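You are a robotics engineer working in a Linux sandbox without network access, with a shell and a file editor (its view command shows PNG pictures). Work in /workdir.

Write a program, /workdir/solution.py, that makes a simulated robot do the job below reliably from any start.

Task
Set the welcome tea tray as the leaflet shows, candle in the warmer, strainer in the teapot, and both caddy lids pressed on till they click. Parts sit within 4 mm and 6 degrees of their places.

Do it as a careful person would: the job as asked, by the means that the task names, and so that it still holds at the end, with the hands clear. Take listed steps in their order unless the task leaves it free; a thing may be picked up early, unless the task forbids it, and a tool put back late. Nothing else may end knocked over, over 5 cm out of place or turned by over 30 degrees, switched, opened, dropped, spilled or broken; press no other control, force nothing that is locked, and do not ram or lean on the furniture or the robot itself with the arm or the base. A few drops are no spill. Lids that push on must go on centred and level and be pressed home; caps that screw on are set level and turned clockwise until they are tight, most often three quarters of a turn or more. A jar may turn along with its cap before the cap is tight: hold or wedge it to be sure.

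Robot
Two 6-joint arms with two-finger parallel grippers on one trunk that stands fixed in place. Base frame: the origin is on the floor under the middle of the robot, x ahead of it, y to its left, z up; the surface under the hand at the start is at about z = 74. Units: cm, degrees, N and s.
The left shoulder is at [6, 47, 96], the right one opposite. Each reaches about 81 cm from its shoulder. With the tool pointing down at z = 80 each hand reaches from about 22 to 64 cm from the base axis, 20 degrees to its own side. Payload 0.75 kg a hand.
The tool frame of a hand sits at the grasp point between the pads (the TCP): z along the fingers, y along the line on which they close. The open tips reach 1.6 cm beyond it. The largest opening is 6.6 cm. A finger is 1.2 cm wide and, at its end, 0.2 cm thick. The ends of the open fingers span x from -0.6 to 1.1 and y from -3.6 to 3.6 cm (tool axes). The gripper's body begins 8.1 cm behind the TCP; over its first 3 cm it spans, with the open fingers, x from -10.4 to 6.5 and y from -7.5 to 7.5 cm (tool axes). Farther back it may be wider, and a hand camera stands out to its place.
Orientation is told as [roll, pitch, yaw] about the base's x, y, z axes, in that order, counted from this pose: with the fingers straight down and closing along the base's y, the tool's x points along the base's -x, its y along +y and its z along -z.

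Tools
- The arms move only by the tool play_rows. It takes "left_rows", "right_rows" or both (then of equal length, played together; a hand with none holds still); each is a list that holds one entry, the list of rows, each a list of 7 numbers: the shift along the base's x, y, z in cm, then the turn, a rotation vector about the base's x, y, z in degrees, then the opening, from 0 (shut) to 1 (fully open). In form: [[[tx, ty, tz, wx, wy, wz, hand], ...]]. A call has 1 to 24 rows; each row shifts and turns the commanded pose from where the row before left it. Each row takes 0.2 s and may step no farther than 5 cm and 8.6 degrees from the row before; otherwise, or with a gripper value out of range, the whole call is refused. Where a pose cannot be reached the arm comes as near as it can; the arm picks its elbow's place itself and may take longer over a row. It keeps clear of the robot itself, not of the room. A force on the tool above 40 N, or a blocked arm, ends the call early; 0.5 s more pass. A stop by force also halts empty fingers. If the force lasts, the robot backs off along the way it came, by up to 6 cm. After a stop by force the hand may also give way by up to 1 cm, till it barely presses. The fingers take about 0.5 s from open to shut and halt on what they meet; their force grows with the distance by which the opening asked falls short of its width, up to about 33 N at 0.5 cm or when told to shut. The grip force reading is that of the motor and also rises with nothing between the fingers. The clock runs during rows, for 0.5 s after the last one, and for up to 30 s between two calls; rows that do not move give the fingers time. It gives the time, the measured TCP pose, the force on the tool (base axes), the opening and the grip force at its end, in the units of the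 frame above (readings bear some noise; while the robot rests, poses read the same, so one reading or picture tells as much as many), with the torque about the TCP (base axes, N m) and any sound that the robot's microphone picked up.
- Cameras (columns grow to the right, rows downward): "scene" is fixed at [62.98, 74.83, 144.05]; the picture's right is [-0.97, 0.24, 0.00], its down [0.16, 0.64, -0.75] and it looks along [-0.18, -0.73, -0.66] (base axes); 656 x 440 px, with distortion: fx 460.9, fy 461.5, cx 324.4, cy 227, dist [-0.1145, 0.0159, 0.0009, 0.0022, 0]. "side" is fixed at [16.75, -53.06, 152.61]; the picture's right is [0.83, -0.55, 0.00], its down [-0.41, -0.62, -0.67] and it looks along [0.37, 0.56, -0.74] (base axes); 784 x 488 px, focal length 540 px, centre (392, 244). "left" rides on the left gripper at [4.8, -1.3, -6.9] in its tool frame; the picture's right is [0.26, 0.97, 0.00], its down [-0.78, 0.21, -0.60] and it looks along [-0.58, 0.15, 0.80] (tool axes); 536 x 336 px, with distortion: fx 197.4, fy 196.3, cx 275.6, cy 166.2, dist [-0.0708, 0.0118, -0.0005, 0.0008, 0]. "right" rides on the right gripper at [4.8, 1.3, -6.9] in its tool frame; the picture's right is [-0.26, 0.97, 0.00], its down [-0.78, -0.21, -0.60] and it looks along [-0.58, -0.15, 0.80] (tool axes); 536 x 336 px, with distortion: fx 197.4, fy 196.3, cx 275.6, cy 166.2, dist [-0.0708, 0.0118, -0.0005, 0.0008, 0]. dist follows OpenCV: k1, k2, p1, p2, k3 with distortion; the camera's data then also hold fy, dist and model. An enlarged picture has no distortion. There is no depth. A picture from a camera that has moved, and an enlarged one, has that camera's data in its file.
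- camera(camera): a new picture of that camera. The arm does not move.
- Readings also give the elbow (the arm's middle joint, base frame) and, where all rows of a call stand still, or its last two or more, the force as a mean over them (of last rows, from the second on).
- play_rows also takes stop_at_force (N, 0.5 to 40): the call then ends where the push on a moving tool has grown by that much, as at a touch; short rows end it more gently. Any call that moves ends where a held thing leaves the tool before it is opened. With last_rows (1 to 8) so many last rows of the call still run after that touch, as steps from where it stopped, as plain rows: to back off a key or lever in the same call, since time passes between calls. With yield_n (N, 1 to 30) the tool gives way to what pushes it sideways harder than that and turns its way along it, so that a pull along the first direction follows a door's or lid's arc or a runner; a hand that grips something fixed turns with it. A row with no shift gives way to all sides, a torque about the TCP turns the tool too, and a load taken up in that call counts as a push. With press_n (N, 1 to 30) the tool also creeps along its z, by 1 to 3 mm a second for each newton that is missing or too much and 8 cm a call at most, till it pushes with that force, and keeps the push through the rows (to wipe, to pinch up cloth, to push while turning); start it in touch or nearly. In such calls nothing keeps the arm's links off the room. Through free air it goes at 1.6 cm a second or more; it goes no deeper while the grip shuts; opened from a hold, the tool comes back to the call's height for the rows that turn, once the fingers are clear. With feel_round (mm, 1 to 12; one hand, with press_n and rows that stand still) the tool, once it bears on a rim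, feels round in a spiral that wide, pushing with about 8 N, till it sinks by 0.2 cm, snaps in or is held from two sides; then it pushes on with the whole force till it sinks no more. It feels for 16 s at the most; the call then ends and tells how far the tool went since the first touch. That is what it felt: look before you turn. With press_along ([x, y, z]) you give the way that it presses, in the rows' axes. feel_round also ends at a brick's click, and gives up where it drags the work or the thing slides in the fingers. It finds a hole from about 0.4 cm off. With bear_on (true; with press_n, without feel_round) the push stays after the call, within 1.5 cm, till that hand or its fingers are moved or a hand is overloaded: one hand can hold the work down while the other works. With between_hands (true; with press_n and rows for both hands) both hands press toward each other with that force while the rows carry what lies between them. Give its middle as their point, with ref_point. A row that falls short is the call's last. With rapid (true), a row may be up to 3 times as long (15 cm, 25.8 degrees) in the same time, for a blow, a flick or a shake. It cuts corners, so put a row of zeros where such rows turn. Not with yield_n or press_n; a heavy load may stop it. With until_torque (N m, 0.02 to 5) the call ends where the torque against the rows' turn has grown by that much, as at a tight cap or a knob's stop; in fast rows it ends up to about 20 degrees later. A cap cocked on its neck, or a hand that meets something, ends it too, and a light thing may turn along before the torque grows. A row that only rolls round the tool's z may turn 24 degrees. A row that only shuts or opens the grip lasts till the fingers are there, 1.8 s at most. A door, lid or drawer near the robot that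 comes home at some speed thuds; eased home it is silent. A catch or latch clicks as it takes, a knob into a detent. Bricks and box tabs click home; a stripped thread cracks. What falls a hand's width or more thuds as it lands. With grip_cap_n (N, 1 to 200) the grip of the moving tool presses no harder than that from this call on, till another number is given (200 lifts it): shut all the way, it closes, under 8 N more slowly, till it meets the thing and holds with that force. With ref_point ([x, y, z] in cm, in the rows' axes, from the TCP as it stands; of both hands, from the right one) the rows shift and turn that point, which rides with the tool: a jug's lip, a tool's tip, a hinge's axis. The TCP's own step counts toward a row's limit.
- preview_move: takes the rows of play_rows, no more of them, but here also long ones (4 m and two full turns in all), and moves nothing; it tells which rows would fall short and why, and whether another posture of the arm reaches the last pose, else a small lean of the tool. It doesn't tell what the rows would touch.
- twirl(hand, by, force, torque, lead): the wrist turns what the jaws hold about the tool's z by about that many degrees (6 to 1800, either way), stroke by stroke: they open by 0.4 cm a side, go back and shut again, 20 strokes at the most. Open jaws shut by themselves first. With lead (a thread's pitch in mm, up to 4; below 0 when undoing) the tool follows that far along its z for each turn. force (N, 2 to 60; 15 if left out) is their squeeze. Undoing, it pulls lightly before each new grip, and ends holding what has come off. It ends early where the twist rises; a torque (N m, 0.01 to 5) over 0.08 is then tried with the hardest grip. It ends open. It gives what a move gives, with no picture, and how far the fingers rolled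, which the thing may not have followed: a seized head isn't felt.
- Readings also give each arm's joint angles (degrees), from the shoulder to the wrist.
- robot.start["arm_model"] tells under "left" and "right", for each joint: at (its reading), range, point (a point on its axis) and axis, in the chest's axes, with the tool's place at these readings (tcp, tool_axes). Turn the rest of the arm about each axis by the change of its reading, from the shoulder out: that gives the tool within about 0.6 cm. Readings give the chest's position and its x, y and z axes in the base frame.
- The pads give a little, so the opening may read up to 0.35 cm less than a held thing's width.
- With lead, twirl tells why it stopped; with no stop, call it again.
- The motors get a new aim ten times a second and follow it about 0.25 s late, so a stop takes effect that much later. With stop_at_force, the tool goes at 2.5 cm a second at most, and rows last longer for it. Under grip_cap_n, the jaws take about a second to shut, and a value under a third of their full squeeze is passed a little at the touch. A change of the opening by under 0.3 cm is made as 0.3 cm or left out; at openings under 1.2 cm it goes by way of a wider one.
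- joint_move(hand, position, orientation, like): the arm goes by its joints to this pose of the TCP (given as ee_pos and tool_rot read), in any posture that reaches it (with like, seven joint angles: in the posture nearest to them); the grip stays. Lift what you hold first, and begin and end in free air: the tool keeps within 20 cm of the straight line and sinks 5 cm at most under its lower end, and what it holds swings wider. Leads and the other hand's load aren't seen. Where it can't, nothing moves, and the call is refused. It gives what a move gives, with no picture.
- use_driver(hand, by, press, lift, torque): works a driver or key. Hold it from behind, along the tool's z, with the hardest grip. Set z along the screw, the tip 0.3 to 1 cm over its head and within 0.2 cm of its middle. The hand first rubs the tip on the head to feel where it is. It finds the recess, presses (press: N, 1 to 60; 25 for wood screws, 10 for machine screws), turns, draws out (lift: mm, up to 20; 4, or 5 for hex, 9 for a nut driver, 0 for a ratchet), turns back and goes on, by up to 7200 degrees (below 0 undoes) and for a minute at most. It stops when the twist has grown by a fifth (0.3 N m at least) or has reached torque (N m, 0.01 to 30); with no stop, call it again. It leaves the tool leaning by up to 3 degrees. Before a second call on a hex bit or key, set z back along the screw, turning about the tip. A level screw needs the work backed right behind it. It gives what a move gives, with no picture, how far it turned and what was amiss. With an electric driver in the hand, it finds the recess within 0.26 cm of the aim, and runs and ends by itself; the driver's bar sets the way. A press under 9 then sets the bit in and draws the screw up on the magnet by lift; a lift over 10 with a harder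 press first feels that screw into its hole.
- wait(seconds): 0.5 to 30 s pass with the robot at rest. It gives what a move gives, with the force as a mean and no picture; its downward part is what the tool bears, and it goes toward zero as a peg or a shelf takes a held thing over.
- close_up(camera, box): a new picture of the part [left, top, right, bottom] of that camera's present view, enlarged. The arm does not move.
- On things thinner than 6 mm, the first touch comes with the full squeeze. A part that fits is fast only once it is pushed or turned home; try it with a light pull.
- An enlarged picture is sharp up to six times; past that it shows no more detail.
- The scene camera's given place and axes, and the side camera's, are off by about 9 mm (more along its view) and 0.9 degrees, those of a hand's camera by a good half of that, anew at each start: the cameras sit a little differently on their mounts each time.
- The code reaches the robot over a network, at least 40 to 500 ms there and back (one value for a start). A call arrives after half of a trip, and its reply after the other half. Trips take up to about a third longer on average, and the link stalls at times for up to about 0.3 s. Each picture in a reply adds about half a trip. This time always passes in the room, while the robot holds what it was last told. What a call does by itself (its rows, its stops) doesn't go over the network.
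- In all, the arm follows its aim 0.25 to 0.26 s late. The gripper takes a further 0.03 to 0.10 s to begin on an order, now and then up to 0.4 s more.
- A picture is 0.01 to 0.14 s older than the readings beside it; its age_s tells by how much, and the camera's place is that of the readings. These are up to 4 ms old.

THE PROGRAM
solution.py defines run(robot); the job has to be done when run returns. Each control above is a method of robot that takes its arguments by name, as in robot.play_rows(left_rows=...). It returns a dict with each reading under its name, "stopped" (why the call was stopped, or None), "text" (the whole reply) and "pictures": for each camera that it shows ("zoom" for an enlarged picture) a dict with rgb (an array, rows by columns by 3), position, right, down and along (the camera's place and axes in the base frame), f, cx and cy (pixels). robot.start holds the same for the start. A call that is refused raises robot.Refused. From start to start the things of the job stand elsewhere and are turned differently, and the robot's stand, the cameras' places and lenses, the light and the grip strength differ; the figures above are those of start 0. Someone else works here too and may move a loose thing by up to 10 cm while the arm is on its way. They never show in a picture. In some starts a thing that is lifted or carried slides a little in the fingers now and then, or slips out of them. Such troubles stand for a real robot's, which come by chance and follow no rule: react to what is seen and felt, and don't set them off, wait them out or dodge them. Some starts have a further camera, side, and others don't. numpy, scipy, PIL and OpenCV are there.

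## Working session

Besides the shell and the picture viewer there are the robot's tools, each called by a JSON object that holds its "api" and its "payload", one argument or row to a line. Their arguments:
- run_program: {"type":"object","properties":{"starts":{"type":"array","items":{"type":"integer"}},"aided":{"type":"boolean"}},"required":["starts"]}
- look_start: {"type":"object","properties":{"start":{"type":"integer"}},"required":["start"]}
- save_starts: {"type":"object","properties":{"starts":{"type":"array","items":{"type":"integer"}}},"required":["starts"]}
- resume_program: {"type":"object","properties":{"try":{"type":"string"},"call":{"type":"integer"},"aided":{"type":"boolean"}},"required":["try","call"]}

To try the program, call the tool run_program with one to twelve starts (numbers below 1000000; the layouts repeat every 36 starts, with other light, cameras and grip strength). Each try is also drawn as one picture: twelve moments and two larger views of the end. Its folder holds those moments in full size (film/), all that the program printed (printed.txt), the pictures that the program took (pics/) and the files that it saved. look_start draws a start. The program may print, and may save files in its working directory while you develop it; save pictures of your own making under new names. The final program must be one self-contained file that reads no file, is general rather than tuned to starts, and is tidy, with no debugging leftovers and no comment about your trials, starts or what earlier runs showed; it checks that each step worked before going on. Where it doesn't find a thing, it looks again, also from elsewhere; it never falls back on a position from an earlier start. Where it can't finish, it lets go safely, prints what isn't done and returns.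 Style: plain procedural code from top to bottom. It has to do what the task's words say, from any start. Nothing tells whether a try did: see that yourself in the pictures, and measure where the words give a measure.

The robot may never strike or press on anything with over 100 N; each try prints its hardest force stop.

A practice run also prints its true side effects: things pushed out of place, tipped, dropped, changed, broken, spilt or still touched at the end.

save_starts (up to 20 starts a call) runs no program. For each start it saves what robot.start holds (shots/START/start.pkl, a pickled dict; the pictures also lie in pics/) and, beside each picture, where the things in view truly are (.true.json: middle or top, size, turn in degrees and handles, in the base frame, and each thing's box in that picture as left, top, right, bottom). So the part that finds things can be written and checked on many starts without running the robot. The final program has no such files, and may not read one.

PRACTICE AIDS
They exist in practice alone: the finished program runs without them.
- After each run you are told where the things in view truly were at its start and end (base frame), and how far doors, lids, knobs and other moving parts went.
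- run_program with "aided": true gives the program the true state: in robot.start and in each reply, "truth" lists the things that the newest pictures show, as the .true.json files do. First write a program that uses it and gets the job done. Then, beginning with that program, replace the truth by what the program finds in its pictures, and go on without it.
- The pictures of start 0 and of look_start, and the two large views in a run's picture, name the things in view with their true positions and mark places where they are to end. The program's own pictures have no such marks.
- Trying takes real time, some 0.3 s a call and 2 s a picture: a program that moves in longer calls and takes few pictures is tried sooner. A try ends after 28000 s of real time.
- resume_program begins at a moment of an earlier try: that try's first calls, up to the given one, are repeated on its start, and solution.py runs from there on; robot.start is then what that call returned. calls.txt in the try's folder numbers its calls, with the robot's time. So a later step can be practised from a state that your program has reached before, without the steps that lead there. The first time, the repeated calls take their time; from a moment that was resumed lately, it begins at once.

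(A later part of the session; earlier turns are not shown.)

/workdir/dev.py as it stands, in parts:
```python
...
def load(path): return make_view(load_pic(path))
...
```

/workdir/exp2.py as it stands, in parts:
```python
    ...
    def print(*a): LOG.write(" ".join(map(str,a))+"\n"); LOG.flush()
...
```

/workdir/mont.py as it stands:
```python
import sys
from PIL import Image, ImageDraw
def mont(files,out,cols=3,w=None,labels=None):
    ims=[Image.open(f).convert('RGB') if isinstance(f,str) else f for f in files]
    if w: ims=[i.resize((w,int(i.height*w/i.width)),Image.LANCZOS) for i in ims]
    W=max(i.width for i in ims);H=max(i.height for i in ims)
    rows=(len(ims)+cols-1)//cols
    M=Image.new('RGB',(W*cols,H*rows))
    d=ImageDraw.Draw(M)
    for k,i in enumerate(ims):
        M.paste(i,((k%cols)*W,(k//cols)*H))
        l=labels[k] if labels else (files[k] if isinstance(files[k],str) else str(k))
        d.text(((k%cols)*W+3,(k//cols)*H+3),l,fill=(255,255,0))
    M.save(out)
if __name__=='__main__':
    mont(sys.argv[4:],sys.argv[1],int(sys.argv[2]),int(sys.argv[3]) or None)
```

```bash
cd /workdir && cat src/c_edges.py dev.py kin.py
```

```text
# ------------------------------------------------------------------ pictures and edges
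# A thing is a dict with "kind" and "pose". A view is a picture with the pose of its camera.

def make_view(picture):
    axes = np.array([picture["right"], picture["down"], picture["along"]], float).T
    rgb = np.ascontiguousarray(picture["rgb"], np.uint8)
    read = pose(Rotation.from_matrix(axes).as_matrix(), picture["position"])
    return {"rgb": rgb, "read": read, "pose": read.copy(), "f": picture["f"],
            "scale": np.array([picture["f"], picture.get("fy") or picture["f"]]),
            "centre": np.array([picture["cx"], picture["cy"]]),
            "dist": np.zeros(5) if picture.get("dist") is None else np.array(picture["dist"], float),
            "log": cv2.GaussianBlur(np.log(rgb.astype(np.float32) + 25), (0, 0), 0.7)}


def to_pixels(view, local):
    """Pixels of points given in the camera's frame; far outside the picture where they are not in front."""
    depth = np.maximum(local[..., 2], 0.1)
    x, y = local[..., 0] / depth, local[..., 1] / depth
    k1, k2, p1, p2, k3 = view["dist"]
    r2 = np.minimum(x * x + y * y, 4.0)
    k = np.maximum(1 + r2 * (k1 + r2 * (k2 + r2 * k3)), 0.7)
    bent = np.stack([x * k + 2 * p1 * x * y + p2 * (r2 + 2 * x * x), y * k + p1 * (r2 + 2 * y * y) + 2 * p2 * x * y], -1)
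    return bent * view["scale"] + view["centre"] - 0.5


def project(view, points):
    return to_pixels(view, apply(inverse(view["pose"]), points))


def in_picture(view, pixels, border=0):
    height, width = view["rgb"].shape[:2]
    return ((pixels[..., 0] >= border) & (pixels[..., 0] <= width - 1 - border)
            & (pixels[..., 1] >= border) & (pixels[..., 1] <= height - 1 - border))


def lookup(image, pixels):
    """Image values at an array of pixels."""
    flat = pixels.reshape(-1, 2).astype(np.float32)
    padded = np.zeros((len(flat) // 1024 + 1, 1024, 2), np.float32)
    padded.reshape(-1, 2)[:len(flat)] = flat
    values = cv2.remap(image, padded, None, cv2.INTER_LINEAR, borderMode=cv2.BORDER_REPLICATE)
    return values.reshape(padded.size // 2, -1)[:len(flat)].reshape(pixels.shape[:-1] + image.shape[2:])


def robot_mask(view):
    """1 where the picture shows the black arms, or lies right beside them."""
    if "robot" not in view:
        rgb = cv2.GaussianBlur(view["rgb"].astype(np.float32), (0, 0), 1.2)
        high, low = rgb.max(2), rgb.min(2)
        level = np.percentile(high, 75)
        dark = ((high < 0.42 * level) & (high - low < 7 + 0.17 * high)).astype(np.uint8)
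        dark = cv2.morphologyEx(dark, cv2.MORPH_OPEN, np.ones((5, 5), np.uint8))
        count, labels, stats, _ = cv2.connectedComponentsWithStats(dark)
        large = np.r_[False, stats[1:, cv2.CC_STAT_AREA] > 2500]
        view["robot"] = cv2.dilate(large[labels].astype(np.float32), np.ones((7, 7), np.uint8))
    return view["robot"]


def hidden(points, eye, things):
    """Which of the points lie behind one of the things, seen from the eye."""
    ways, lengths = unit(eye - points), np.linalg.norm(eye - points, axis=1)
    blocked = np.zeros(len(points), bool)
    for thing in things:
        radius, height = extent(thing["kind"])
        back = inverse(thing["pose"])
        P, W = apply(back, points), ways @ back[:3, :3].T
        middle = np.array([0, 0, height / 2])
        nearest = np.einsum("ij,ij->i", middle - P, W)
        half = radius ** 2 + height ** 2 / 4 - ((P + nearest[:, None] * W - middle) ** 2).sum(1)
        half = np.sqrt(np.maximum(half, 0))
        t, end = np.maximum(nearest - half, 0.12), np.minimum(nearest + half, lengths)
        live = np.flatnonzero((t < end) & ~blocked)
        for _ in range(40):
            if not len(live):
                break
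            gap = distance(thing["kind"], P[live] + t[live, None] * W[live])
            blocked[live[gap < -0.06]] = True
            t[live] += np.maximum(gap, 0.12)
            live = live[(gap >= -0.06) & (t[live] < end[live])]
    return blocked


def outline(view, thing, things, spacing=4.0):
    """The thing's edges that this view can see: points, and normals square to edge and line of sight."""
    eye = view["pose"][:3, 3]
    local_eye = apply(inverse(thing["pose"]), eye)
    step = spacing * max(np.linalg.norm(local_eye - UP * extent(thing["kind"])[1] / 2), 6) / view["f"]
    parts = tray_edges(local_eye, step) if thing["kind"] == "tray" else round_edges(thing["kind"], local_eye, step)
    points = apply(thing["pose"], np.vstack([p for p, _ in parts]))
    normals = np.cross(np.vstack([t for _, t in parts]) @ thing["pose"][:3, :3].T, unit(points - eye))
    keep = in_picture(view, project(view, points), 3) & (np.linalg.norm(normals, axis=1) > 0.25)
    points, normals = points[keep], unit(normals[keep])
    keep = ~hidden(points, eye, [thing] + [other for other in things if other is not thing])
    return points[keep], normals[keep]


def find_edges(view, points, normals, reach):
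    """Searches across each edge point. Gives the best few offsets in pixels and their weights."""
    depth = np.linalg.norm(points - view["pose"][:3, 3], axis=1, keepdims=True)
    pixels = project(view, points)
    across = project(view, points + normals * depth / view["f"]) - pixels
    pixel_angle = 1 / np.linalg.norm(across, axis=1) / view["f"]
    across = unit(across)
    offsets = np.arange(-reach - 1.5, reach + 1.6, 0.5)
    line = pixels[:, None] + offsets[None, :, None] * across[:, None]
    side = across[:, None, ::-1] * (-1, 1)
    values = lookup(view["log"], line) + lookup(view["log"], line + side) + lookup(view["log"], line - side)
    slope = np.linalg.norm(values[:, 2:] - values[:, :-2], axis=2) / 3
    usable = ((lookup(robot_mask(view), line) < 0.5) & in_picture(view, line, 1))[:, 2:-2]
    before, here, after = slope[:, :-2], slope[:, 1:-1], slope[:, 2:]
    strength = np.where((here > before) & (here >= after) & usable, here, 0)
    where = offsets[2:-2] + 0.25 * (before - after) / np.minimum(before - 2 * here + after, -1e-9)
    best = np.argsort(-strength, axis=1)[:, :4]
    strength, where = np.take_along_axis(strength, best, 1), np.take_along_axis(where, best, 1)
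    weight = strength ** 2 / (strength ** 2 + 0.045 ** 2)
    return where * (weight > 0), weight, pixel_angle * depth[:, 0], usable[:, usable.shape[1] // 2]


def adjust(views, things, loose, reaches=(5, 2.5)):
    """Moves views and things till their edges fit the pictures.

    loose lists (view or thing, spread, expected pose): what may move and how far, as six standard deviations
    or a covariance. Each listed item gets "doubt", its covariance. Gives the share of each thing's edges that
    were found and their number, by view.
    """
    slots = {id(item): slice(6 * k, 6 * k + 6) for k, (item, _, _) in enumerate(loose)}
    prior = np.zeros((6 * len(loose), 6 * len(loose)))
    for item, spread, _ in loose:
        spread = np.asarray(spread, float)
        prior[slots[id(item)], slots[id(item)]] = np.linalg.inv(spread) if spread.ndim == 2 else np.diag(spread ** -2)
    found = {}
    for reach in reaches:
        blocks = []
        for number, view in enumerate(views):
            for thing in things:
                if id(view) not in slots and id(thing) not in slots or thing.get("unsure"):
                    continue
                points, normals = outline(view, thing, things)
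                if len(points) < 6:
                    continue
                where, weight, size, clear = find_edges(view, points, normals, reach)
                J = np.zeros((len(points), len(prior)))
                for item, sign in ((view, -1), (thing, 1)):
                    if id(item) in slots:
                        lever = np.radians(np.cross(points - item["pose"][:3, 3], normals))
                        J[:, slots[id(item)]] = sign * np.c_[normals, lever] / size[:, None]
                blocks.append((J, where, weight, clear, (number, thing["name"])))
        if not blocks:
            break
        J, where, weight = (np.vstack([block[k] for block in blocks]) for k in range(3))
        trust = np.concatenate([np.full(len(block[0]), min(1, 60 / len(block[0])) ** 0.5 / 4) for block in blocks])
        start = np.concatenate([difference(item["pose"], expected) for item, _, expected in loose])
        step = np.zeros(len(prior))
        for sigma in np.r_[np.geomspace(reach / 2, max(reach / 6, 0.45), 9), [max(reach / 6, 0.45)] * 3]:
            miss = where - (J @ step)[:, None]
            share = weight ** 2 * np.exp(-0.5 * (miss / sigma) ** 2)
            share /= share.sum(1, keepdims=True) + 0.12
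            A = (J * (share.sum(1) * trust)[:, None]).T @ J / sigma ** 2 + prior
            step += np.linalg.solve(A, J.T @ ((share * miss).sum(1) * trust) / sigma ** 2 - prior @ (start + step))
        doubt = np.linalg.inv(A)
        for item, _, _ in loose:
            item["pose"] = nudged(item["pose"], step[slots[id(item)]])
            item["doubt"] = doubt[slots[id(item)], slots[id(item)]]
        for J, where, weight, clear, key in blocks:
            hit = ((abs(where - (J @ step)[:, None]) < 0.9) * weight).max(1)
            found[key] = (float(hit[clear].sum() / max(clear.sum(), 1)), int(clear.sum()))
    return found


def edge_distances(view):
    """For eight edge directions, how far each pixel is from an edge that runs that way."""
    if "edges" not in view:
        smooth = cv2.GaussianBlur(view["log"], (0, 0), 0.6)
        gx, gy = cv2.Sobel(smooth, -1, 1, 0) / 8, cv2.Sobel(smooth, -1, 0, 1) / 8
        xx, yy, xy = (gx * gx).sum(2), (gy * gy).sum(2), (gx * gy).sum(2)
        angle, size = 0.5 * np.arctan2(2 * xy, xx - yy), np.sqrt(xx + yy)
        gx, gy = (np.clip(size * w * 20000, -32000, 32000).astype(np.int16) for w in (np.cos(angle), np.sin(angle)))
        edge = (cv2.Canny(gx, gy, 400, 900, L2gradient=True) > 0) & (robot_mask(view) < 0.5)
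        maps = [cv2.distanceTransform((~(edge & (abs(np.sin(angle - k * np.pi / 8)) < 0.36))).astype(np.uint8),
                                      cv2.DIST_L2, 3) for k in range(8)]
        view["edges"] = np.where(robot_mask(view) > 0.5, -1, np.minimum(np.array(maps), 60)).astype(np.float32)
    return view["edges"]


def match_scores(view, local, directions, sigma):
    """How well sets of edge points (set, point, xyz in the camera's frame) lie on edges of the picture."""
    pixels = to_pixels(view, local)
    inside = in_picture(view, pixels)
    index = np.where(inside[..., None], pixels + 0.5, 0).astype(int)
    gap = edge_distances(view)[directions, index[..., 1], index[..., 0]]
    return np.where(inside & (gap >= 0), 1 / (1 + (gap / sigma) ** 2), 0.3)


def edge_directions(view, points, normals):
    eye = view["pose"][:3, 3]
    way = project(view, points + 0.01 * np.cross(normals, unit(points - eye))) - project(view, points)
    return np.rint(np.arctan2(way[:, 0], -way[:, 1]) * 8 / np.pi).astype(int) % 8


def search(view, item, shown, things, spread, tries=1500):
    """Coarse search for the pose of a camera or of one thing, within the given spread."""
    edges = [outline(view, thing, things, 7.0) for thing in shown]
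    points, normals = np.vstack([p for p, _ in edges]), np.vstack([n for _, n in edges])
    if len(points) < 12:
        return 0.0
    random = np.random.default_rng(0)
    pick = random.permutation(len(points))[:220]
    points, directions = points[pick], edge_directions(view, points[pick], normals[pick])
    spread = np.asarray(spread, float)
    root = np.linalg.cholesky(spread) if spread.ndim == 2 else np.diag(spread)
    origin, back = item["pose"][:3, 3], inverse(view["pose"])
    draws = random.standard_normal((2 * tries, 6)) * 1.2
    draws[0] = 0
    for sigma, width in ((4.0, 0.45), (3.0, 0.25), (2.2, 0.14), (1.6, 0.08), (1.3, 0.04), (1.2, 0)):
        steps = draws @ root.T
        turns = Rotation.from_rotvec(steps[:, 3:], degrees=True).as_matrix()
        if item is view:
            moved = (points - origin - steps[:, None, :3]) @ turns + origin
        else:
            moved = (points - origin) @ turns.transpose(0, 2, 1) + origin + steps[:, None, :3]
        scores = match_scores(view, apply(back, moved), directions, sigma).mean(1)
        order = np.argsort(0.003 * (draws ** 2).sum(1) - scores)
        best = draws[order[:30]]
        draws = np.vstack([best, best[random.integers(30, size=tries) * random.integers(31, size=tries) // 30]
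                           + random.standard_normal((tries, 6)) * width * random.uniform(0.3, 1.5, (tries, 1))])
    item["pose"] = nudged(item["pose"], steps[order[0]])
    return float(scores[order[0]])

import glob,json,pickle,time,os,sys
for _f in sorted(glob.glob('/workdir/src/[a-y]_*.py')): exec(compile(open(_f).read(),_f,'exec'))
from mont import mont
from PIL import Image
np.set_printoptions(precision=2,suppress=True,linewidth=220)
KIND={'welcome tea tray':'tray','teapot warmer':'warmer','warmer candle':'candle','steel warmer ring':'ring','green teapot':'teapot','tea strainer':'strainer','teapot lid':'lid','white tea cup':'cup','milk portion':'milk','green tea caddy':'caddy','red tea caddy':'caddy','caddy lid':'cap'}
def load_pic(path):
    d=json.load(open(path[:-4]+'.json')); d['rgb']=cv2.imread(path)[:,:,::-1].copy(); return d
def load(path): return make_view(load_pic(path))
def from_truth(L):
    out=[]
    for t in L:
        if t['name'] not in KIND: continue
        k=KIND[t['name']]; x,y,z=t['centre']; T=upright(x,y,t['foot_top_z'][0],t['yaw'])
        if k=='teapot': T[:3,3]-=T[:3,0]*0.5
        nm=t['name'].split()[0] if k=='caddy' else k
        if k in('cup','milk','cap'): nm+=' %d'%(1+sum(o['kind']==k for o in out))
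        out.append(dict(kind=k,name=nm,pose=T))
    return out
def truth(s):
    from lay import things
    return from_truth(things(s%36))
def draw(view,things,zoom=2,crop=None,dots=True):
    im=cv2.resize(view['rgb'],None,fx=zoom,fy=zoom,interpolation=cv2.INTER_CUBIC)
    for t in things:
        P,N=outline(view,t,things,5 if dots else 4)
        if not len(P): continue
        for u in (project(view,P)+.5)*zoom-.5: cv2.circle(im,(int(u[0]*16),int(u[1]*16)),12,(255,0,255),-1,cv2.LINE_AA,4)
    if crop is not None: im=im[int(crop[1]*zoom):int(crop[3]*zoom),int(crop[0]*zoom):int(crop[2]*zoom)]
    return Image.fromarray(im)
ON=[.1,.1,.02,.05,.05,.01]
import numpy as np
from scipy.spatial.transform import Rotation
DOWN = np.diag([-1.0, 1.0, -1.0])
UPPER, BEND, FORE, HAND = np.hypot(30, 6), np.degrees(np.arctan2(6, 30)), 30.0, 20.0
SH = {"left": np.array([6., 47., 96.]), "right": np.array([6., -47., 96.])}
def rot(axis, deg):
    return Rotation.from_rotvec(np.radians(deg) * np.eye(3)["xyz".index(axis)]).as_matrix()
def pose(R, p):
    T = np.eye(4); T[:3, :3] = R; T[:3, 3] = p; return T
def read(pos, rpy):
    return pose(Rotation.from_euler("xyz", rpy, degrees=True).as_matrix() @ DOWN, pos)
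def fk(h, q):
    s = -1 if h == "left" else 1
    A = rot("z", s * q[0])
    e = SH[h] + A @ rot("y", q[1] + BEND) @ [0, 0, UPPER]
    F = A @ rot("y", q[1] + q[2])
    w = e + F @ [0, 0, FORE]
    R = F @ rot("z", s * q[3]) @ rot("y", q[4]) @ rot("z", s * q[5])
    return pose(R, w + R[:, 2] * HAND)
def ik(h, T):
    s = -1 if h == "left" else 1
    w = T[:3, 3] - T[:3, 2] * HAND - SH[h]
    az = np.degrees(np.arctan2(w[1], w[0])); r = np.hypot(w[0], w[1]); d = np.linalg.norm(w)
    el = np.degrees(np.arccos(np.clip((d * d - UPPER ** 2 - FORE ** 2) / (2 * UPPER * FORE), -1, 1)))
    up = np.degrees(np.arctan2(r, w[2]) - np.arctan2(FORE * np.sin(np.radians(el)), UPPER + FORE * np.cos(np.radians(el))))
    M = (rot("z", az) @ rot("y", up + el)).T @ T[:3, :3]
    a, b, c = Rotation.from_matrix(M).as_euler("ZYZ", degrees=True)
    return np.array([s * az, up - BEND, el + BEND, s * a, b, s * c])
```

```bash
cd /workdir && cat exp2.py geo_fit.py lay.py; cat runs/008_start0/log.txt | head -60; ls runs runs/008_start2/pics | head -60; cat shots/0/pics/000_scene.true.json | head -c 3000
```

```text
import json, time
def tool(p, az, tilt):
    return pose(rot("z", az) @ rot("y", -tilt) @ DOWN, p)
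def run(robot):
    t0=time.time()
    S=robot.start
    LOG=open("log.txt","w")
    def print(*a): LOG.write(" ".join(map(str,a))+"\n"); LOG.flush()
    cmd={}
    for h,s in (("left",1),("right",-1)):
        robot.joint_move(hand=h,position=[38,s*22,102],orientation=[0,0,0]); cmd[h]=read([38,s*22,102],[0,0,0])
    qc={h:ik(h,cmd[h]) for h in SH}
    print("TRUTH",json.dumps(S["truth"]))
    def go(qs,tag,n=None,op=1.0,extra=0):
        if n is None:
            n=1
            while True:
                ok=True
                for h in qs:
                    P=[fk(h,qc[h]+(qs[h]-qc[h])*i/n) for i in range(n+1)]
                    for a,b in zip(P,P[1:]):
                        if np.linalg.norm(a[:3,3]-b[:3,3])>4 or np.degrees(Rotation.from_matrix(b[:3,:3]@a[:3,:3].T).magnitude())>8: ok=False
                if ok: break
                n+=1
        rows={}
        for h in qs:
            R=[]
            for i in range(1,n+1):
                b=fk(h,qc[h]+(qs[h]-qc[h])*i/n); a=cmd[h]
                R.append([*(b[:3,3]-a[:3,3]),*np.degrees(Rotation.from_matrix(b[:3,:3]@a[:3,:3].T).as_rotvec()),op]); cmd[h]=b
            rows[h]=[[float(v) for v in r] for r in R]+[[0,0,0,0,0,0,op]]*extra; qc[h]=qs[h]
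        for k in range(0,n+extra,24):
            r=robot.play_rows(**{h+"_rows":[rows[h][k:k+24]] for h in rows})
        print("MOVE",json.dumps(dict(tag=tag,t=r["t"],stopped=r["stopped"],**{h:dict(qc=list(np.round(qc[h],3)),pos=r[h+"_ee_pos"],rot=r[h+"_tool_rot"],q=r[h+"_joint angles"],f=r[h+"_contact_force"]) for h in qs})))
        return r

    def zoom(cam,p,c,size,tag):
        d=np.array(c)-p["position"]
        if d@p["along"]<3: return
        x,y=d@p["right"]/(d@p["along"]),d@p["down"]/(d@p["along"]); r2=x*x+y*y
        if r2>2: return
        k=1+p["dist"][0]*r2+p["dist"][1]*r2*r2; u,v=p["cx"]+p["f"]*x*k,p["cy"]+p["f"]*y*k
        H,W=p["rgb"].shape[:2]; h=max(H/12,size*p["f"]/(d@p["along"])*0.7)
        if not(h*.6<u<W-h*.6 and h*.6<v<H-h*.6): return
        if cam!="scene" and p["rgb"][int(v),int(u)].max()<40: return
        r=robot.close_up(camera=cam,box=[int(max(u-h,0)),int(max(v-h,0)),int(min(u+h,W)),int(min(v+h,H))]); print("ZOOM",cam,tag)
    if abs(S["pictures"]["scene"]["position"][0]-62.98)<.1:
        go({"right":ik("right",tool([40,-45,105],0,0))},"away")
        for op in (1,0):
          for roll in (np.arange(-157.5,170,45) if op else np.arange(157.5,-170,-45)):
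            T=tool([60,25,102],-14,80)@pose(rot("z",roll),[0,0,0]); q=ik("left",T); q[5]=(q[5]+180)%360-180
            q0=ik("left",tool([60,25,102],-14,80)); q=q0+[0,0,0,0,0,0]; q[5]=roll
            go({"left":q},f"grip {op} {roll}",op=op,extra=2)
            zoom("scene",S["pictures"]["scene"],fk("left",q)[:3,3]-7*fk("left",q)[:3,2],17,"grip")
        q[5]=0
        for op in (0,.25,.5,.75,1):
            go({"left":q,"right":ik("right",tool([60,-35,102],14,70))},f"open {op}",op=op,extra=2); robot.camera(camera="left"); robot.camera(camera="right")
        return
    for i,(x,y,z,da,tilt) in enumerate([(40,26,92,0,-10),(44,26,85,0,10),(36,26,85,-50,10),(42,14,85,-60,0),(38,14,85,-120,0),(52,24,87,40,10),(56,26,88,-20,5)]):
        qs={}
        for h,s in (("left",1),("right",-1)):
            p=np.array([x,s*y,z],float); az=np.degrees(np.arctan2(p[1]-SH[h][1],p[0]-6))
            qs[h]=ik(h,tool(p,az+s*da,tilt))
        go({h:ik(h,pose(cmd[h][:3,:3],cmd[h][:3,3]+[0,0,4])) for h in qs},"up"); go(qs,f"go{i}",extra=4)
        for h in qs:
            p=robot.camera(camera=h)["pictures"][h]
            for t in S["truth"]:
                if np.linalg.norm(t["centre"]-p["position"])<27 and t["size"][2]>1 and "thin" not in t["name"]: zoom(h,p,t["centre"],max(t["size"]) if "tray" not in t["name"] else 18,t["name"])
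import json,cv2,numpy as np,glob
from kin import *
from lay import things
np.set_printoptions(precision=3,suppress=True,linewidth=200)
def load(path):
    d=json.load(open(path[:-4]+'.json')); d['rgb']=cv2.imread(path)[:,:,::-1].copy()
    d['T']=pose(np.array([d['right'],d['down'],d['along']]).T,d['position']); return d
def proj(v,P):
    c=(P-v['T'][:3,3])@v['T'][:3,:3]; x,y=c[...,0]/c[...,2],c[...,1]/c[...,2]
    if 'dist' in v:
        k1,k2,p1,p2,k3=v['dist']; r2=x*x+y*y; k=1+r2*(k1+r2*(k2+r2*k3))
        x,y=x*k+2*p1*x*y+p2*(r2+2*x*x),y*k+p1*(r2+2*y*y)+2*p2*x*y
    return np.stack([v['cx']+v['f']*x,v['cy']+v.get('fy',v['f'])*y],-1)
def back(v,uv,z):
    d=v['T'][:3,:3]@np.array([(uv[0]-v['cx'])/v['f'],(uv[1]-v['cy'])/v['f'],1]); return v['T'][:3,3]+d*(z-v['T'][2,3])/d[2]
def samp(img,uv):
    s=uv.shape; u=uv.reshape(-1,s[-2],2).astype(np.float32)
    return cv2.remap(img,u[...,0],u[...,1],cv2.INTER_LINEAR,borderMode=cv2.BORDER_REPLICATE).reshape(*s[:-1],-1)
def grad(v):
    I=cv2.GaussianBlur(np.log(v['rgb'].astype(np.float32)+20),(0,0),0.8)
    return cv2.Sobel(I,-1,1,0)/8,cv2.Sobel(I,-1,0,1)/8
def circ(v,G,c,r,z,a):
    r=np.asarray(r)[...,None]; z=np.asarray(z)[...,None]
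    f=lambda a: proj(v,np.stack(np.broadcast_arrays(c[...,0,None]+r*np.cos(a),c[...,1,None]+r*np.sin(a),74+z),-1))
    u=f(a); t=f(a+.01)-u; t/=np.linalg.norm(t,axis=-1,keepdims=True)
    g=np.linalg.norm(samp(G[0],u)*t[...,1:]-samp(G[1],u)*t[...,:1],axis=-1)
    return (g/(g+0.04)).mean(-1)
if __name__=='__main__':
  A=np.linspace(0,2*np.pi,120,endpoint=False)
  tops={'warmer':(2,(4.2,4.2),(356,197)),'candle':(3,(1.88,1.6),(350,211)),'ring':(4,(4.6,0.9),(334,240)),'pot':(5,(3.0,7.4),(321,160)),'strainer':(6,(2.25,5.0),(356,175)),'lid':(7,(2.7,1.1),(348,233)),'cup':(8,(2.87,5.2),(339,160)),'milk':(9,(1.7,2.5),(352,193)),'caddy':(11,(2.08,6.0),(342,150)),'cap':(12,(2.3,1.6),(354,200))}
  ims=[]
  for k,(i,(r,z),uv) in tops.items():
    v=load(f'runs/004_start5/pics/{i:03d}_zoom.png'); G=grad(v); c=back(v,uv,74+z)[:2]
    for st in (0.04,0.01):
        g=np.arange(-8,9)*st; X,Y,Rr=np.meshgrid(g,g,g[4:-4],indexing='ij')
        S=circ(v,G,np.stack([X+c[0],Y+c[1]],-1),Rr+r,z,A); j=np.unravel_index(S.argmax(),S.shape); c=c+[X[j],Y[j]]; r+=Rr[j]
    rr,zz=np.meshgrid(np.arange(0.3,5.2,0.0125),np.arange(z+1.2 if k!='lid' else 3.6,-0.4,-0.0125))
    H=np.array([circ(v,G,c,rr[n],zz[n],A) for n in range(len(rr))])
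    from scipy.ndimage import maximum_filter
    pk=np.argwhere((H==maximum_filter(H,9))&(H>0.2)); pk=sorted(pk,key=lambda p:-H[tuple(p)])[:12]
    print(k,c,round(r,3),[(round(float(rr[tuple(p)]),2),round(float(zz[tuple(p)]),2),round(float(H[tuple(p)]),2)) for p in pk])
import json,glob,pickle,numpy as np
def things(s):
    T=[]
    for f in sorted(glob.glob(f'shots/{s}/pics/*.true.json')):
        for t in json.load(open(f))['things']:
            if not any(t['name']==u['name'] and np.allclose(t['centre'],u['centre']) for u in T): T.append(t)
    return T
if __name__=='__main__':
  import collections
  D=collections.defaultdict(list)
  for s in range(36):
    T=things(s); d=pickle.load(open(f'shots/{s}/start.pkl','rb'))
    tr=[t for t in T if t['name']=='welcome tea tray'][0]; tp=[t for t in T if t['name']=='green teapot'][0]
    print(s,len(T),tr['centre'],tr['yaw'],'pot',tp['centre'],tp['yaw'],d['pictures']['scene']['position'],d['pictures']['side']['position'] if 'side' in d['pictures'] else None, d['left_ee_pos'],d['right_ee_pos'],d['chest position'])
    for t in T: D[t['name']].append(t['centre']+t['size']+[t['yaw']])
  for k,v in D.items():
    v=np.array(v); print(k,len(v),v.min(0),v.max(0))
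TRUTH [{"name": "welcome tea tray", "centre": [55.1, 6.9, 75.0], "size": [29.2, 20.2, 2.1], "yaw": -85.0, "tilt": 0, "foot_top_z": [74.0, 76.1]}, {"name": "teapot warmer", "centre": [37.6, 32.6, 76.1], "size": [9.2, 9.2, 4.2], "yaw": 144.0, "tilt": 0, "foot_top_z": [74.0, 78.2]}, {"name": "warmer candle", "centre": [34.7, 22.6, 74.8], "size": [3.8, 3.8, 1.6], "yaw": -84.0, "tilt": 0, "foot_top_z": [74.0, 75.6]}, {"name": "steel warmer ring", "centre": [52.0, 32.1, 74.8], "size": [9.2, 9.2, 1.7], "yaw": -78.0, "tilt": 0, "foot_top_z": [74.0, 75.7]}, {"name": "green teapot", "centre": [64.3, 32.5, 77.7], "size": [15.5, 9.6, 7.4], "yaw": 90.0, "tilt": 0, "foot_top_z": [74.0, 81.4]}, {"name": "tea strainer", "centre": [36.6, 8.8, 76.5], "size": [6.0, 6.0, 5.0], "yaw": 107.0, "tilt": 0, "foot_top_z": [74.0, 79.0]}, {"name": "teapot lid", "centre": [49.5, -15.2, 75.5], "size": [5.4, 5.4, 3.1], "yaw": 125.0, "tilt": 0, "foot_top_z": [74.0, 77.1]}, {"name": "white tea cup", "centre": [74.3, -20.4, 76.6], "size": [5.8, 5.7, 5.2], "yaw": -106.0, "tilt": 0, "foot_top_z": [74.0, 79.2]}, {"name": "white tea cup", "centre": [70.8, -31.0, 76.6], "size": [5.8, 5.7, 5.2], "yaw": 100.0, "tilt": 0, "foot_top_z": [74.0, 79.2]}, {"name": "milk portion", "centre": [52.4, -29.4, 75.2], "size": [3.4, 3.4, 2.5], "yaw": -109.0, "tilt": 0, "foot_top_z": [74.0, 76.5]}, {"name": "milk portion", "centre": [50.0, -23.0, 75.2], "size": [3.4, 3.4, 2.5], "yaw": 27.0, "tilt": 0, "foot_top_z": [74.0, 76.5]}, {"name": "green tea caddy", "centre": [42.1, -23.4, 77.0], "size": [4.4, 4.4, 6.0], "yaw": -92.0, "tilt": 0, "foot_top_z": [74.0, 80.0]}, {"name": "red tea caddy", "centre": [38.0, -16.4, 77.0], "size": [4.4, 4.4, 6.0], "yaw": 148.0, "tilt": 0, "foot_top_z": [74.0, 80.0]}, {"name": "caddy lid", "centre":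 [43.1, -30.6, 74.8], "size": [4.8, 4.8, 1.6], "yaw": -140.0, "tilt": 0, "foot_top_z": [74.0, 75.6]}, {"name": "caddy lid", "centre": [59.6, -16.1, 74.8], "size": [4.8, 4.8, 1.6], "yaw": -30.0, "tilt": 0, "foot_top_z": [74.0, 75.6]}, {"name": "thin red candle", "centre": [44.3, -39.0, 77.9], "size": [1.3, 1.3, 6.2], "yaw": 90.0, "tilt": 0, "foot_top_z": [74.8, 81.0]}]
MOVE {"tag": "away", "t": 4.5, "stopped": null, "right": {"qc": [3.366, -3.631, 96.153, 0.0, 87.479, 3.366], "pos": [40.23, -44.7, 104.19], "rot": [-0.1, 1.2, -0.1], "q": [3.9, -2.2, 0.0, 96.1, 0.0, 87.3, 4.0], "f": [8.0, 1.4, 2.6]}}
MOVE {"tag": "grip 1 -157.5", "t": 15.4, "stopped": null, "left": {"qc": [26.289, 17.016, 108.57, -153.408, 27.922, -157.5], "pos": [59.87, 24.73, 101.18], "rot": [-74.5, -44.8, 64.8], "q": [26.6, 17.8, 0.0, 108.6, -153.0, 27.8, -157.7], "f": [1.3, -1.2, 2.9]}}
ZOOM scene grip
MOVE {"tag": "grip 1 -112.5", "t": 18.3, "stopped": null, "left": {"qc": [26.289, 17.016, 108.57, -153.408, 27.922, -112.5], "pos": [59.86, 24.79, 101.0], "rot": [-78.7, -0.8, 75.6], "q": [26.5, 17.8, 0.0, 108.7, -153.2, 27.5, -112.6], "f": [0.1, -1.4, 1.7]}}
ZOOM scene grip
MOVE {"tag": "grip 1 -67.5", "t": 21.1, "stopped": null, "left": {"qc": [26.289, 17.016, 108.57, -153.408, 27.922, -67.5], "pos": [59.85, 24.82, 100.95], "rot": [-74.6, 42.7, 86.3], "q": [26.5, 17.8, 0.0, 108.8, -153.6, 27.6, -67.7], "f": [-1.2, 1.1, 3.2]}}
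ZOOM scene grip
MOVE {"tag": "grip 1 -22.5", "t": 24.1, "stopped": null, "left": {"qc": [26.289, 17.016, 108.57, -153.408, 27.922, -22.5], "pos": [59.86, 24.9, 100.9], "rot": [-6.0, 78.5, 159.7], "q": [26.4, 17.8, 0.0, 108.8, -153.4, 27.6, -22.8], "f": [-0.4, -0.4, 0.3]}}
ZOOM scene grip
MOVE {"tag": "grip 1 22.5", "t": 27.0, "stopped": null, "left": {"qc": [26.289, 17.016, 108.57, -153.408, 27.922, 22.5], "pos": [59.86, 24.96, 100.95], "rot": [74.0, 45.1, -115.5], "q": [26.4, 17.9, 0.0, 108.8, -153.3, 27.8, 22.2], "f": [1.3, -1.6, 1.7]}}
ZOOM scene grip
MOVE {"tag": "grip 1 67.5", "t": 29.9, "stopped": null, "left": {"qc": [26.289, 17.016, 108.57, -153.408, 27.922, 67.5], "pos": [59.87, 24.91, 100.86], "rot": [78.7, 1.1, -104.4], "q": [26.4, 17.9, 0.0, 108.9, -153.6, 27.7, 67.5], "f": [1.6, -1.0, 1.6]}}
ZOOM scene grip
MOVE {"tag": "grip 1 112.5", "t": 32.9, "stopped": null, "left": {"qc": [26.289, 17.016, 108.57, -153.408, 27.922, 112.5], "pos": [59.87, 24.9, 100.9], "rot": [74.8, -43.0, -93.7], "q": [26.4, 17.9, 0.0, 108.9, -153.9, 27.9, 112.9], "f": [0.8, -1.9, 1.6]}}
ZOOM scene grip
MOVE {"tag": "grip 1 157.5", "t": 35.8, "stopped": null, "left": {"qc": [26.289, 17.016, 108.57, -153.408, 27.922, 157.5], "pos": [59.84, 25.0, 100.72], "rot": [4.7, -78.3, -18.9], "q": [26.3, 17.9, 0.0, 108.9, -153.2, 27.5, 157.4], "f": [-1.7, 0.2, 1.6]}}
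ZOOM scene grip
MOVE {"tag": "grip 0 157.5", "t": 38.0, "stopped": null, "left": {"qc": [26.289, 17.016, 108.57, -153.408, 27.922, 157.5], "pos": [59.87, 25.1, 100.7], "rot": [4.0, -78.3, -17.9], "q": [26.3, 17.9, 0.0, 108.9, -152.4, 27.5, 156.9], "f": [-2.5, 2.8, 1.1]}}
ZOOM scene grip
MOVE {"tag": "grip 0 112.5", "t": 41.0, "stopped": null, "left": {"qc": [26.289, 17.016, 108.57, -153.408, 27.922, 112.5], "pos": [59.83, 24.89, 100.71], "rot": [73.9, -43.6, -93.1], "q": [26.3, 17.9, 0.0, 108.9, -153.7, 27.4, 113.4], "f": [-2.0, 1.1, -0.2]}}
ZOOM scene grip
MOVE {"tag": "grip 0 67.5", "t": 43.8, "stopped": null, "left": {"qc": [26.289, 17.016, 108.57, -153.408, 27.922, 67.5], "pos": [59.86, 24.94, 100.83], "rot": [78.8, 0.3, -104.3], "q": [26.3, 17.9, 0.0, 108.9, -153.9, 27.9, 68.6], "f": [3.7, -1.1, 0.7]}}
ZOOM scene grip
MOVE {"tag": "grip 0 22.5", "t": 46.7, "stopped": null, "left": {"qc": [26.289, 17.016, 108.57, -153.408, 27.922, 22.5], "pos": [59.87, 25.01, 100.8], "rot": [74.1, 44.3, -115.3], "q": [26.3, 17.9, 0.0, 109.0, -153.5, 28.0, 23.2], "f": [0.5, 0.9, 0.5]}}
ZOOM scene grip
MOVE {"tag": "grip 0 -22.5", "t": 49.6, "stopped": null, "left": {"qc": [26.289, 17.016, 108.57, -153.408, 27.922, -22.5], "pos": [59.83, 24.98, 100.68], "rot": [-2.6, 78.4, 163.2], "q": [26.3, 17.9, 0.0, 109.0, -153.5, 27.6, -21.9], "f": [-1.7, 0.8, 0.9]}}
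ZOOM scene grip
MOVE {"tag": "grip 0 -67.5", "t": 52.5, "stopped": null, "left": {"qc": [26.289, 17.016, 108.57, -153.408, 27.922, -67.5], "pos": [59.85, 25.02, 100.7], "rot": [-74.0, 43.3, 87.1], "q": [26.3, 18.0, 0.0, 109.0, -153.3, 27.7, -67.1], "f": [-2.5, 1.6, 0.2]}}
ZOOM scene grip
MOVE {"tag": "grip 0 -112.5", "t": 55.3, "stopped": null, "left": {"qc": [26.289, 17.016, 108.57, -153.408, 27.922, -112.5], "pos": [59.84, 24.94, 100.7], "rot": [-78.5, -0.5, 75.7], "q": [26.3, 18.0, 0.0, 109.0, -153.8, 27.6, -111.6], "f": [1.7, 0.0, -1.1]}}
ZOOM scene grip
MOVE {"tag": "grip 0 -157.5", "t": 58.2, "stopped": null, "left": {"qc": [26.289, 17.016, 108.57, -153.408, 27.922, -157.5], "pos": [59.83, 24.94, 100.66], "rot": [-73.7, -44.3, 64.2], "q": [26.3, 18.0, 0.0, 109.0, -153.9, 27.5, -156.6], "f": [0.9, -1.6, -0.3]}}
ZOOM scene grip
runs:
003_start0
004_start5
005_start0
006_start0
006_start2
006_start40
006_start7
007_start0
007_start2
007_start40
007_start7
008_start0
008_start2
008_start7

runs/008_start2/pics:
000_left.json
000_left.png
000_right.json
000_right.png
000_scene.json
000_scene.png
000_side.json
000_side.png
006_left.json
006_left.png
007_zoom.json
007_zoom.png
008_zoom.json
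008_zoom.png
009_right.json
009_right.png
010_zoom.json
010_zoom.png
011_zoom.json
011_zoom.png
012_zoom.json
012_zoom.png
013_zoom.json
013_zoom.png
016_left.json
016_left.png
017_zoom.json
017_zoom.png
018_zoom.json
018_zoom.png
019_right.json
019_right.png
020_zoom.json
020_zoom.png
021_zoom.json
021_zoom.png
022_zoom.json
022_zoom.png
026_left.json
026_left.png
027_zoom.json
027_zoom.png
028_zoom.json
{"time_s": 0.0, "things": [{"name": "welcome tea tray", "centre": [55.1, 6.9, 75.0], "size": [29.2, 20.2, 2.1], "yaw": -85.0, "tilt": 0, "foot_top_z": [74.0, 76.1], "box": [230, 206, 358, 328]}, {"name": "teapot warmer", "centre": [37.6, 32.6, 76.1], "size": [9.2, 9.2, 4.2], "yaw": 144.0, "tilt": 0, "foot_top_z": [74.0, 78.2], "box": [384, 312, 440, 369]}, {"name": "warmer candle", "centre": [34.7, 22.6, 74.8], "size": [3.8, 3.8, 1.6], "yaw": -84.0, "tilt": 0, "foot_top_z": [74.0, 75.6], "box": [396, 289, 416, 309]}, {"name": "steel warmer ring", "centre": [52.0, 32.1, 74.8], "size": [9.2, 9.2, 1.7], "yaw": -78.0, "tilt": 0, "foot_top_z": [74.0, 75.7], "box": [305, 336, 358, 382]}, {"name": "green teapot", "centre": [64.3, 32.5, 77.7], "size": [15.5, 9.6, 7.4], "yaw": 90.0, "tilt": 0, "foot_top_z": [74.0, 81.4], "box": [231, 320, 289, 407]}, {"name": "tea strainer", "centre": [36.6, 8.8, 76.5], "size": [6.0, 6.0, 5.0], "yaw": 107.0, "tilt": 0, "foot_top_z": [74.0, 79.0], "box": [361, 231, 390, 263]}, {"name": "teapot lid", "centre": [49.5, -15.2, 75.5], "size": [5.4, 5.4, 3.1], "yaw": 125.0, "tilt": 0, "foot_top_z": [74.0, 77.1], "box": [284, 187, 306, 203]}, {"name": "white tea cup", "centre": [74.3, -20.4, 76.6], "size": [5.8, 5.7, 5.2], "yaw": -106.0, "tilt": 0, "foot_top_z": [74.0, 79.2], "box": [179, 176, 205, 205]}, {"name": "white tea cup", "centre": [70.8, -31.0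, 76.6], "size": [5.8, 5.7, 5.2], "yaw": 100.0, "tilt": 0, "foot_top_z": [74.0, 79.2], "box": [193, 153, 217, 179]}, {"name": "milk portion", "centre": [52.4, -29.4, 75.2], "size": [3.4, 3.4, 2.5], "yaw": -109.0, "tilt": 0, "foot_top_z": [74.0, 76.5], "box": [268, 157, 282, 171]}, {"name": "milk portion", "centre": [50.0, -23.0, 75.2], "size": [3.4, 3.4, 2.5], "yaw": 27.0, "tilt": 0, "foot_top_z": [74.0, 76.5], "box": [281, 168, 294, 184]}, {"name": "green tea caddy", "centre": [42.1, -23.4, 77.0], "size": [4.4, 4.4, 6.0], "yaw": -92.0, "tilt": 0, "foot_top_z": [74.0, 80.0], "box": [308, 153, 325, 180]}, {"name": "red tea caddy", "centre": [38.0, -16.4, 77.0], "size": [4.4, 4.4, 6.0], "yaw": 148.0, "tilt": 0, "foot_top_z": [74.0, 80.0], "box": [330, 165, 348, 194]}, {"name": "caddy lid", "centre": [43.1, -30.6, 74.8], "size": [4.8, 4.8, 1.6], "yaw": -140.0, "tilt": 0, "foot_top_z": [74.0, 75.6], "box": [299, 153, 312, 167]}, {"name": "caddy lid", "centre": [59.6, -16.1, 74.8], "size": [4.8, 4.8, 1.6], "yaw": -30.0, "tilt": 0, "foot_top_z": [74.0, 75.6], "box": [245, 191, 264, 208]}, {"name": "thin red candle", "centre": [44.3, -39.0, 77.9], "size": [1.3, 1.3, 6.2], "yaw": 90.0, "tilt": 0, "foot_top_z": [74.8, 81.0], "box": [295, 125, 300, 143]}]}
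```

View /workdir/start0/pics/000_scene.png

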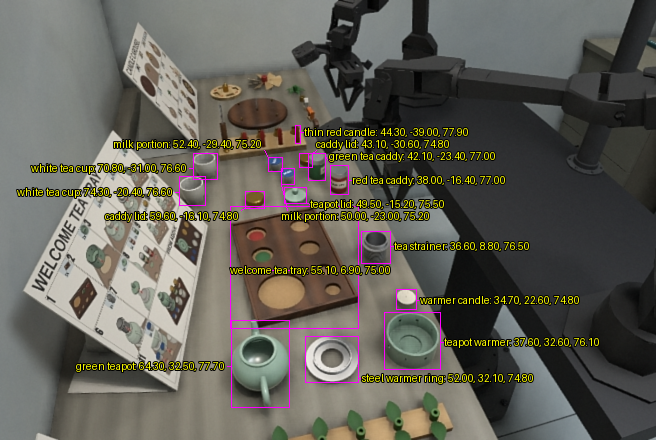

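View /workdir/start0/pics/000_right.png

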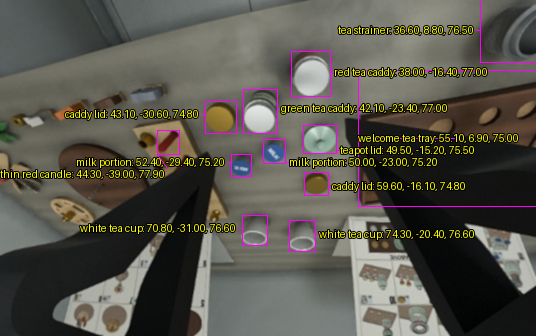

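```bash
cd /workdir && ls runs/008_start0/pics | head -50; python3 mont.py /tmp/g.png 4 400 $(ls runs/008_start0/pics/*zoom.png); ls /tmp/*.pkl /tmp/*.py
```

```text
000_left.json
000_left.png
000_right.json
000_right.png
000_scene.json
000_scene.png
000_side.json
000_side.png
008_zoom.json
008_zoom.png
010_zoom.json
010_zoom.png
013_zoom.json
013_zoom.png
015_zoom.json
015_zoom.png
018_zoom.json
018_zoom.png
020_zoom.json
020_zoom.png
023_zoom.json
023_zoom.png
025_zoom.json
025_zoom.png
028_zoom.json
028_zoom.png
030_zoom.json
030_zoom.png
033_zoom.json
033_zoom.png
035_zoom.json
035_zoom.png
038_zoom.json
038_zoom.png
040_zoom.json
040_zoom.png
043_zoom.json
043_zoom.png
045_zoom.json
045_zoom.png
/tmp/a.py
/tmp/b.py
/tmp/cal0.pkl
/tmp/cal2.pkl
/tmp/cal40.pkl
/tmp/cal7.pkl
/tmp/p.py
/tmp/r.py
```

View /tmp/g.png

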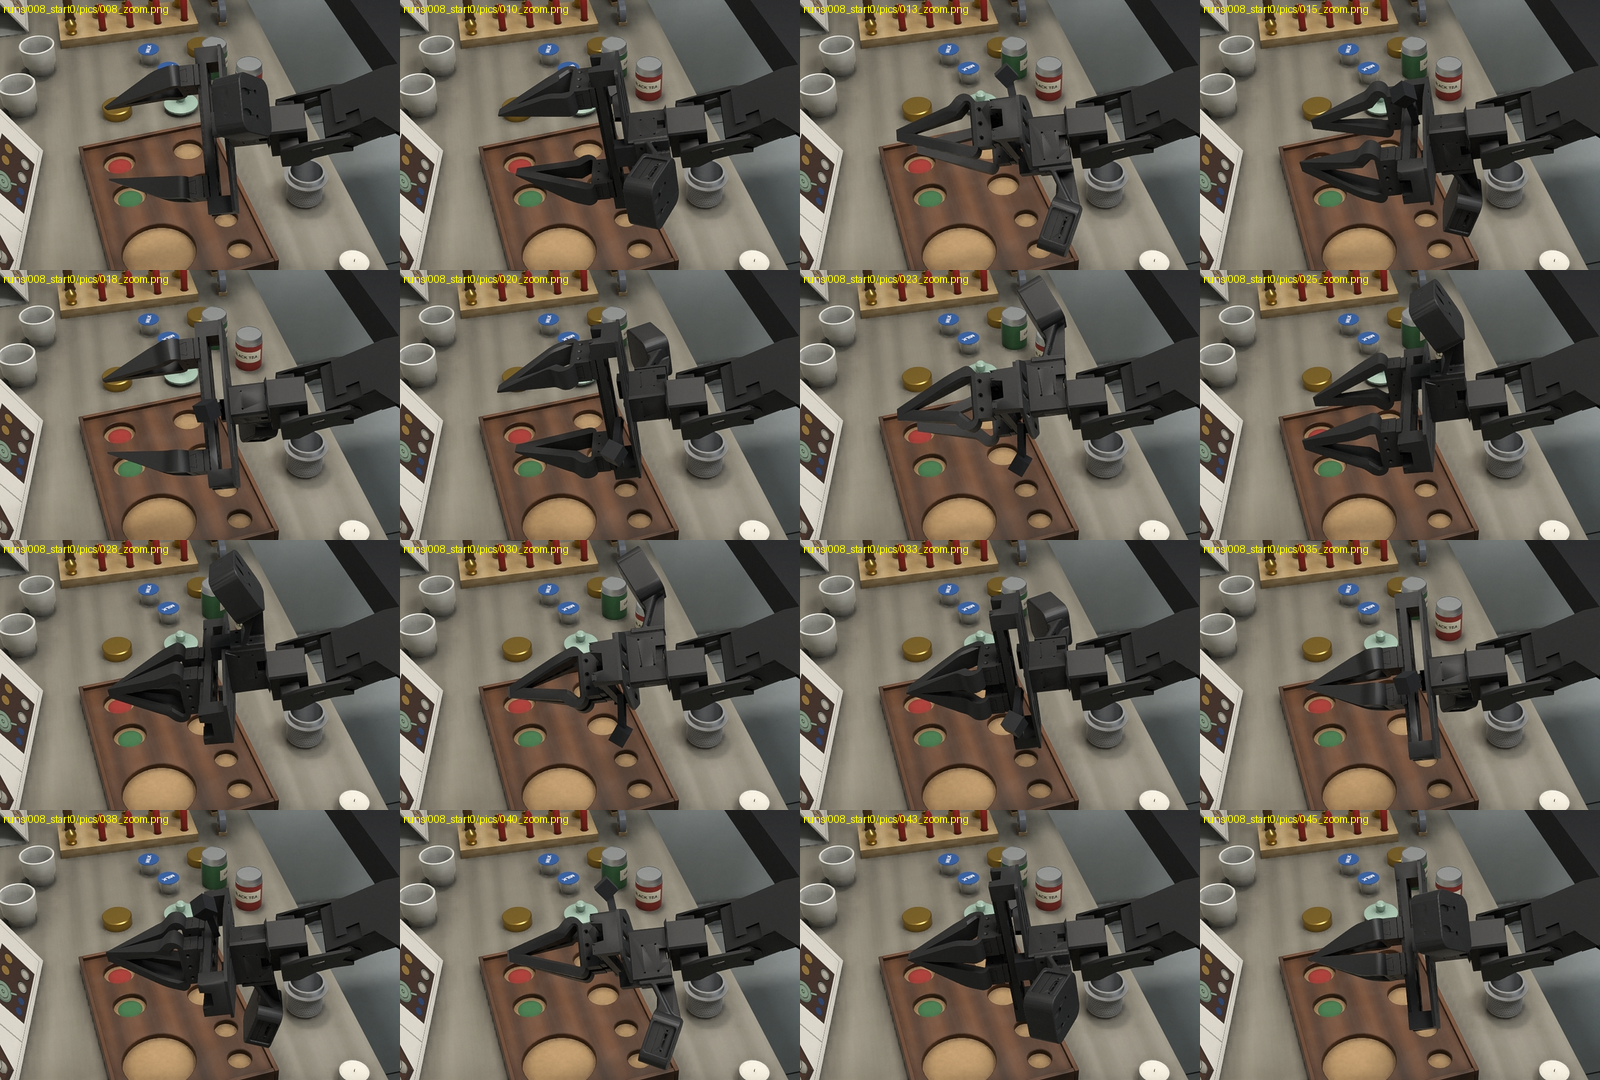

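```bash
cd /workdir && cat /tmp/b.py | head -60; cat runs/008_start0/pics/008_zoom.json; python3 -c "
import pickle
d=pickle.load(open('/tmp/cal0.pkl','rb')); print(type(d),len(d)); print(d[0] if isinstance(d,list) else d.keys())" | head -40
```

```text
exec(open('/workdir/dev.py').read())
import kin
from scipy.optimize import least_squares
for s in (0,2,7,40):
    V,T=pickle.load(open(f'/tmp/cal{s}.pkl','rb'))
    for h in('left','right'):
        W=[v for v in V if v['hand']==h]
        for v in W:
            v['tool']=kin.read(v['move']['pos'],v['move']['rot']); v['q']=kin.ik(h,v['tool'])
        M=np.mean([inverse(v['tool'])@v['read'] for v in W],0); M=pose(Rotation.from_matrix(M[:3,:3]).as_matrix(),M[:3,3])
        for v in W:
            v['tool']=v['read']@inverse(M); v['q']=kin.ik(h,v['tool'])
        if s==0: print(M)
        def res(x,raw=False):
            o=[]
            for v in W:
                C=kin.fk(h,v['q']+x[:6])@pose(Rotation.from_rotvec(x[9:12],degrees=True).as_matrix(),x[6:9])@M
                d=difference(v['pose'],C)
                o.append(d if raw else np.linalg.solve(np.linalg.cholesky(v['doubt']*4+np.diag([.05,.05,.05,.15,.15,.15])**2),d))
            return np.array(o) if raw else np.r_[np.ravel(o),x[:6]/2,x[6:9]/.6,x[9:12]/3]
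        x=least_squares(res,np.zeros(12),loss='soft_l1').x
        R=res(x,True); print(s,h,len(W),x,'rms',np.sqrt((R**2).mean(0)))
        if s==0:
            for v,r in zip(W,R): print('   ',v['tag'].ljust(6),np.round(v['q']).astype(int),r,np.sqrt(np.diag(v['doubt']))[:3].max().round(2))
{"position": [62.98, 74.83, 144.05], "right": [-0.9705, 0.2409, 0.0], "down": [0.1584, 0.6383, -0.7533], "along": [-0.1815, -0.7312, -0.6576], "f": 1177.3, "cx": 371.0, "cy": 250.6, "age_s": 0.044}<class 'tuple'> 2Traceback (most recent call last):
  File "<string>", line 3, in <module>
    d=pickle.load(open('/tmp/cal0.pkl','rb')); print(type(d),len(d)); print(d[0] if isinstance(d,list) else d.keys())
                                                                                                            ^^^^^^
AttributeError: 'tuple' object has no attribute 'keys'
```

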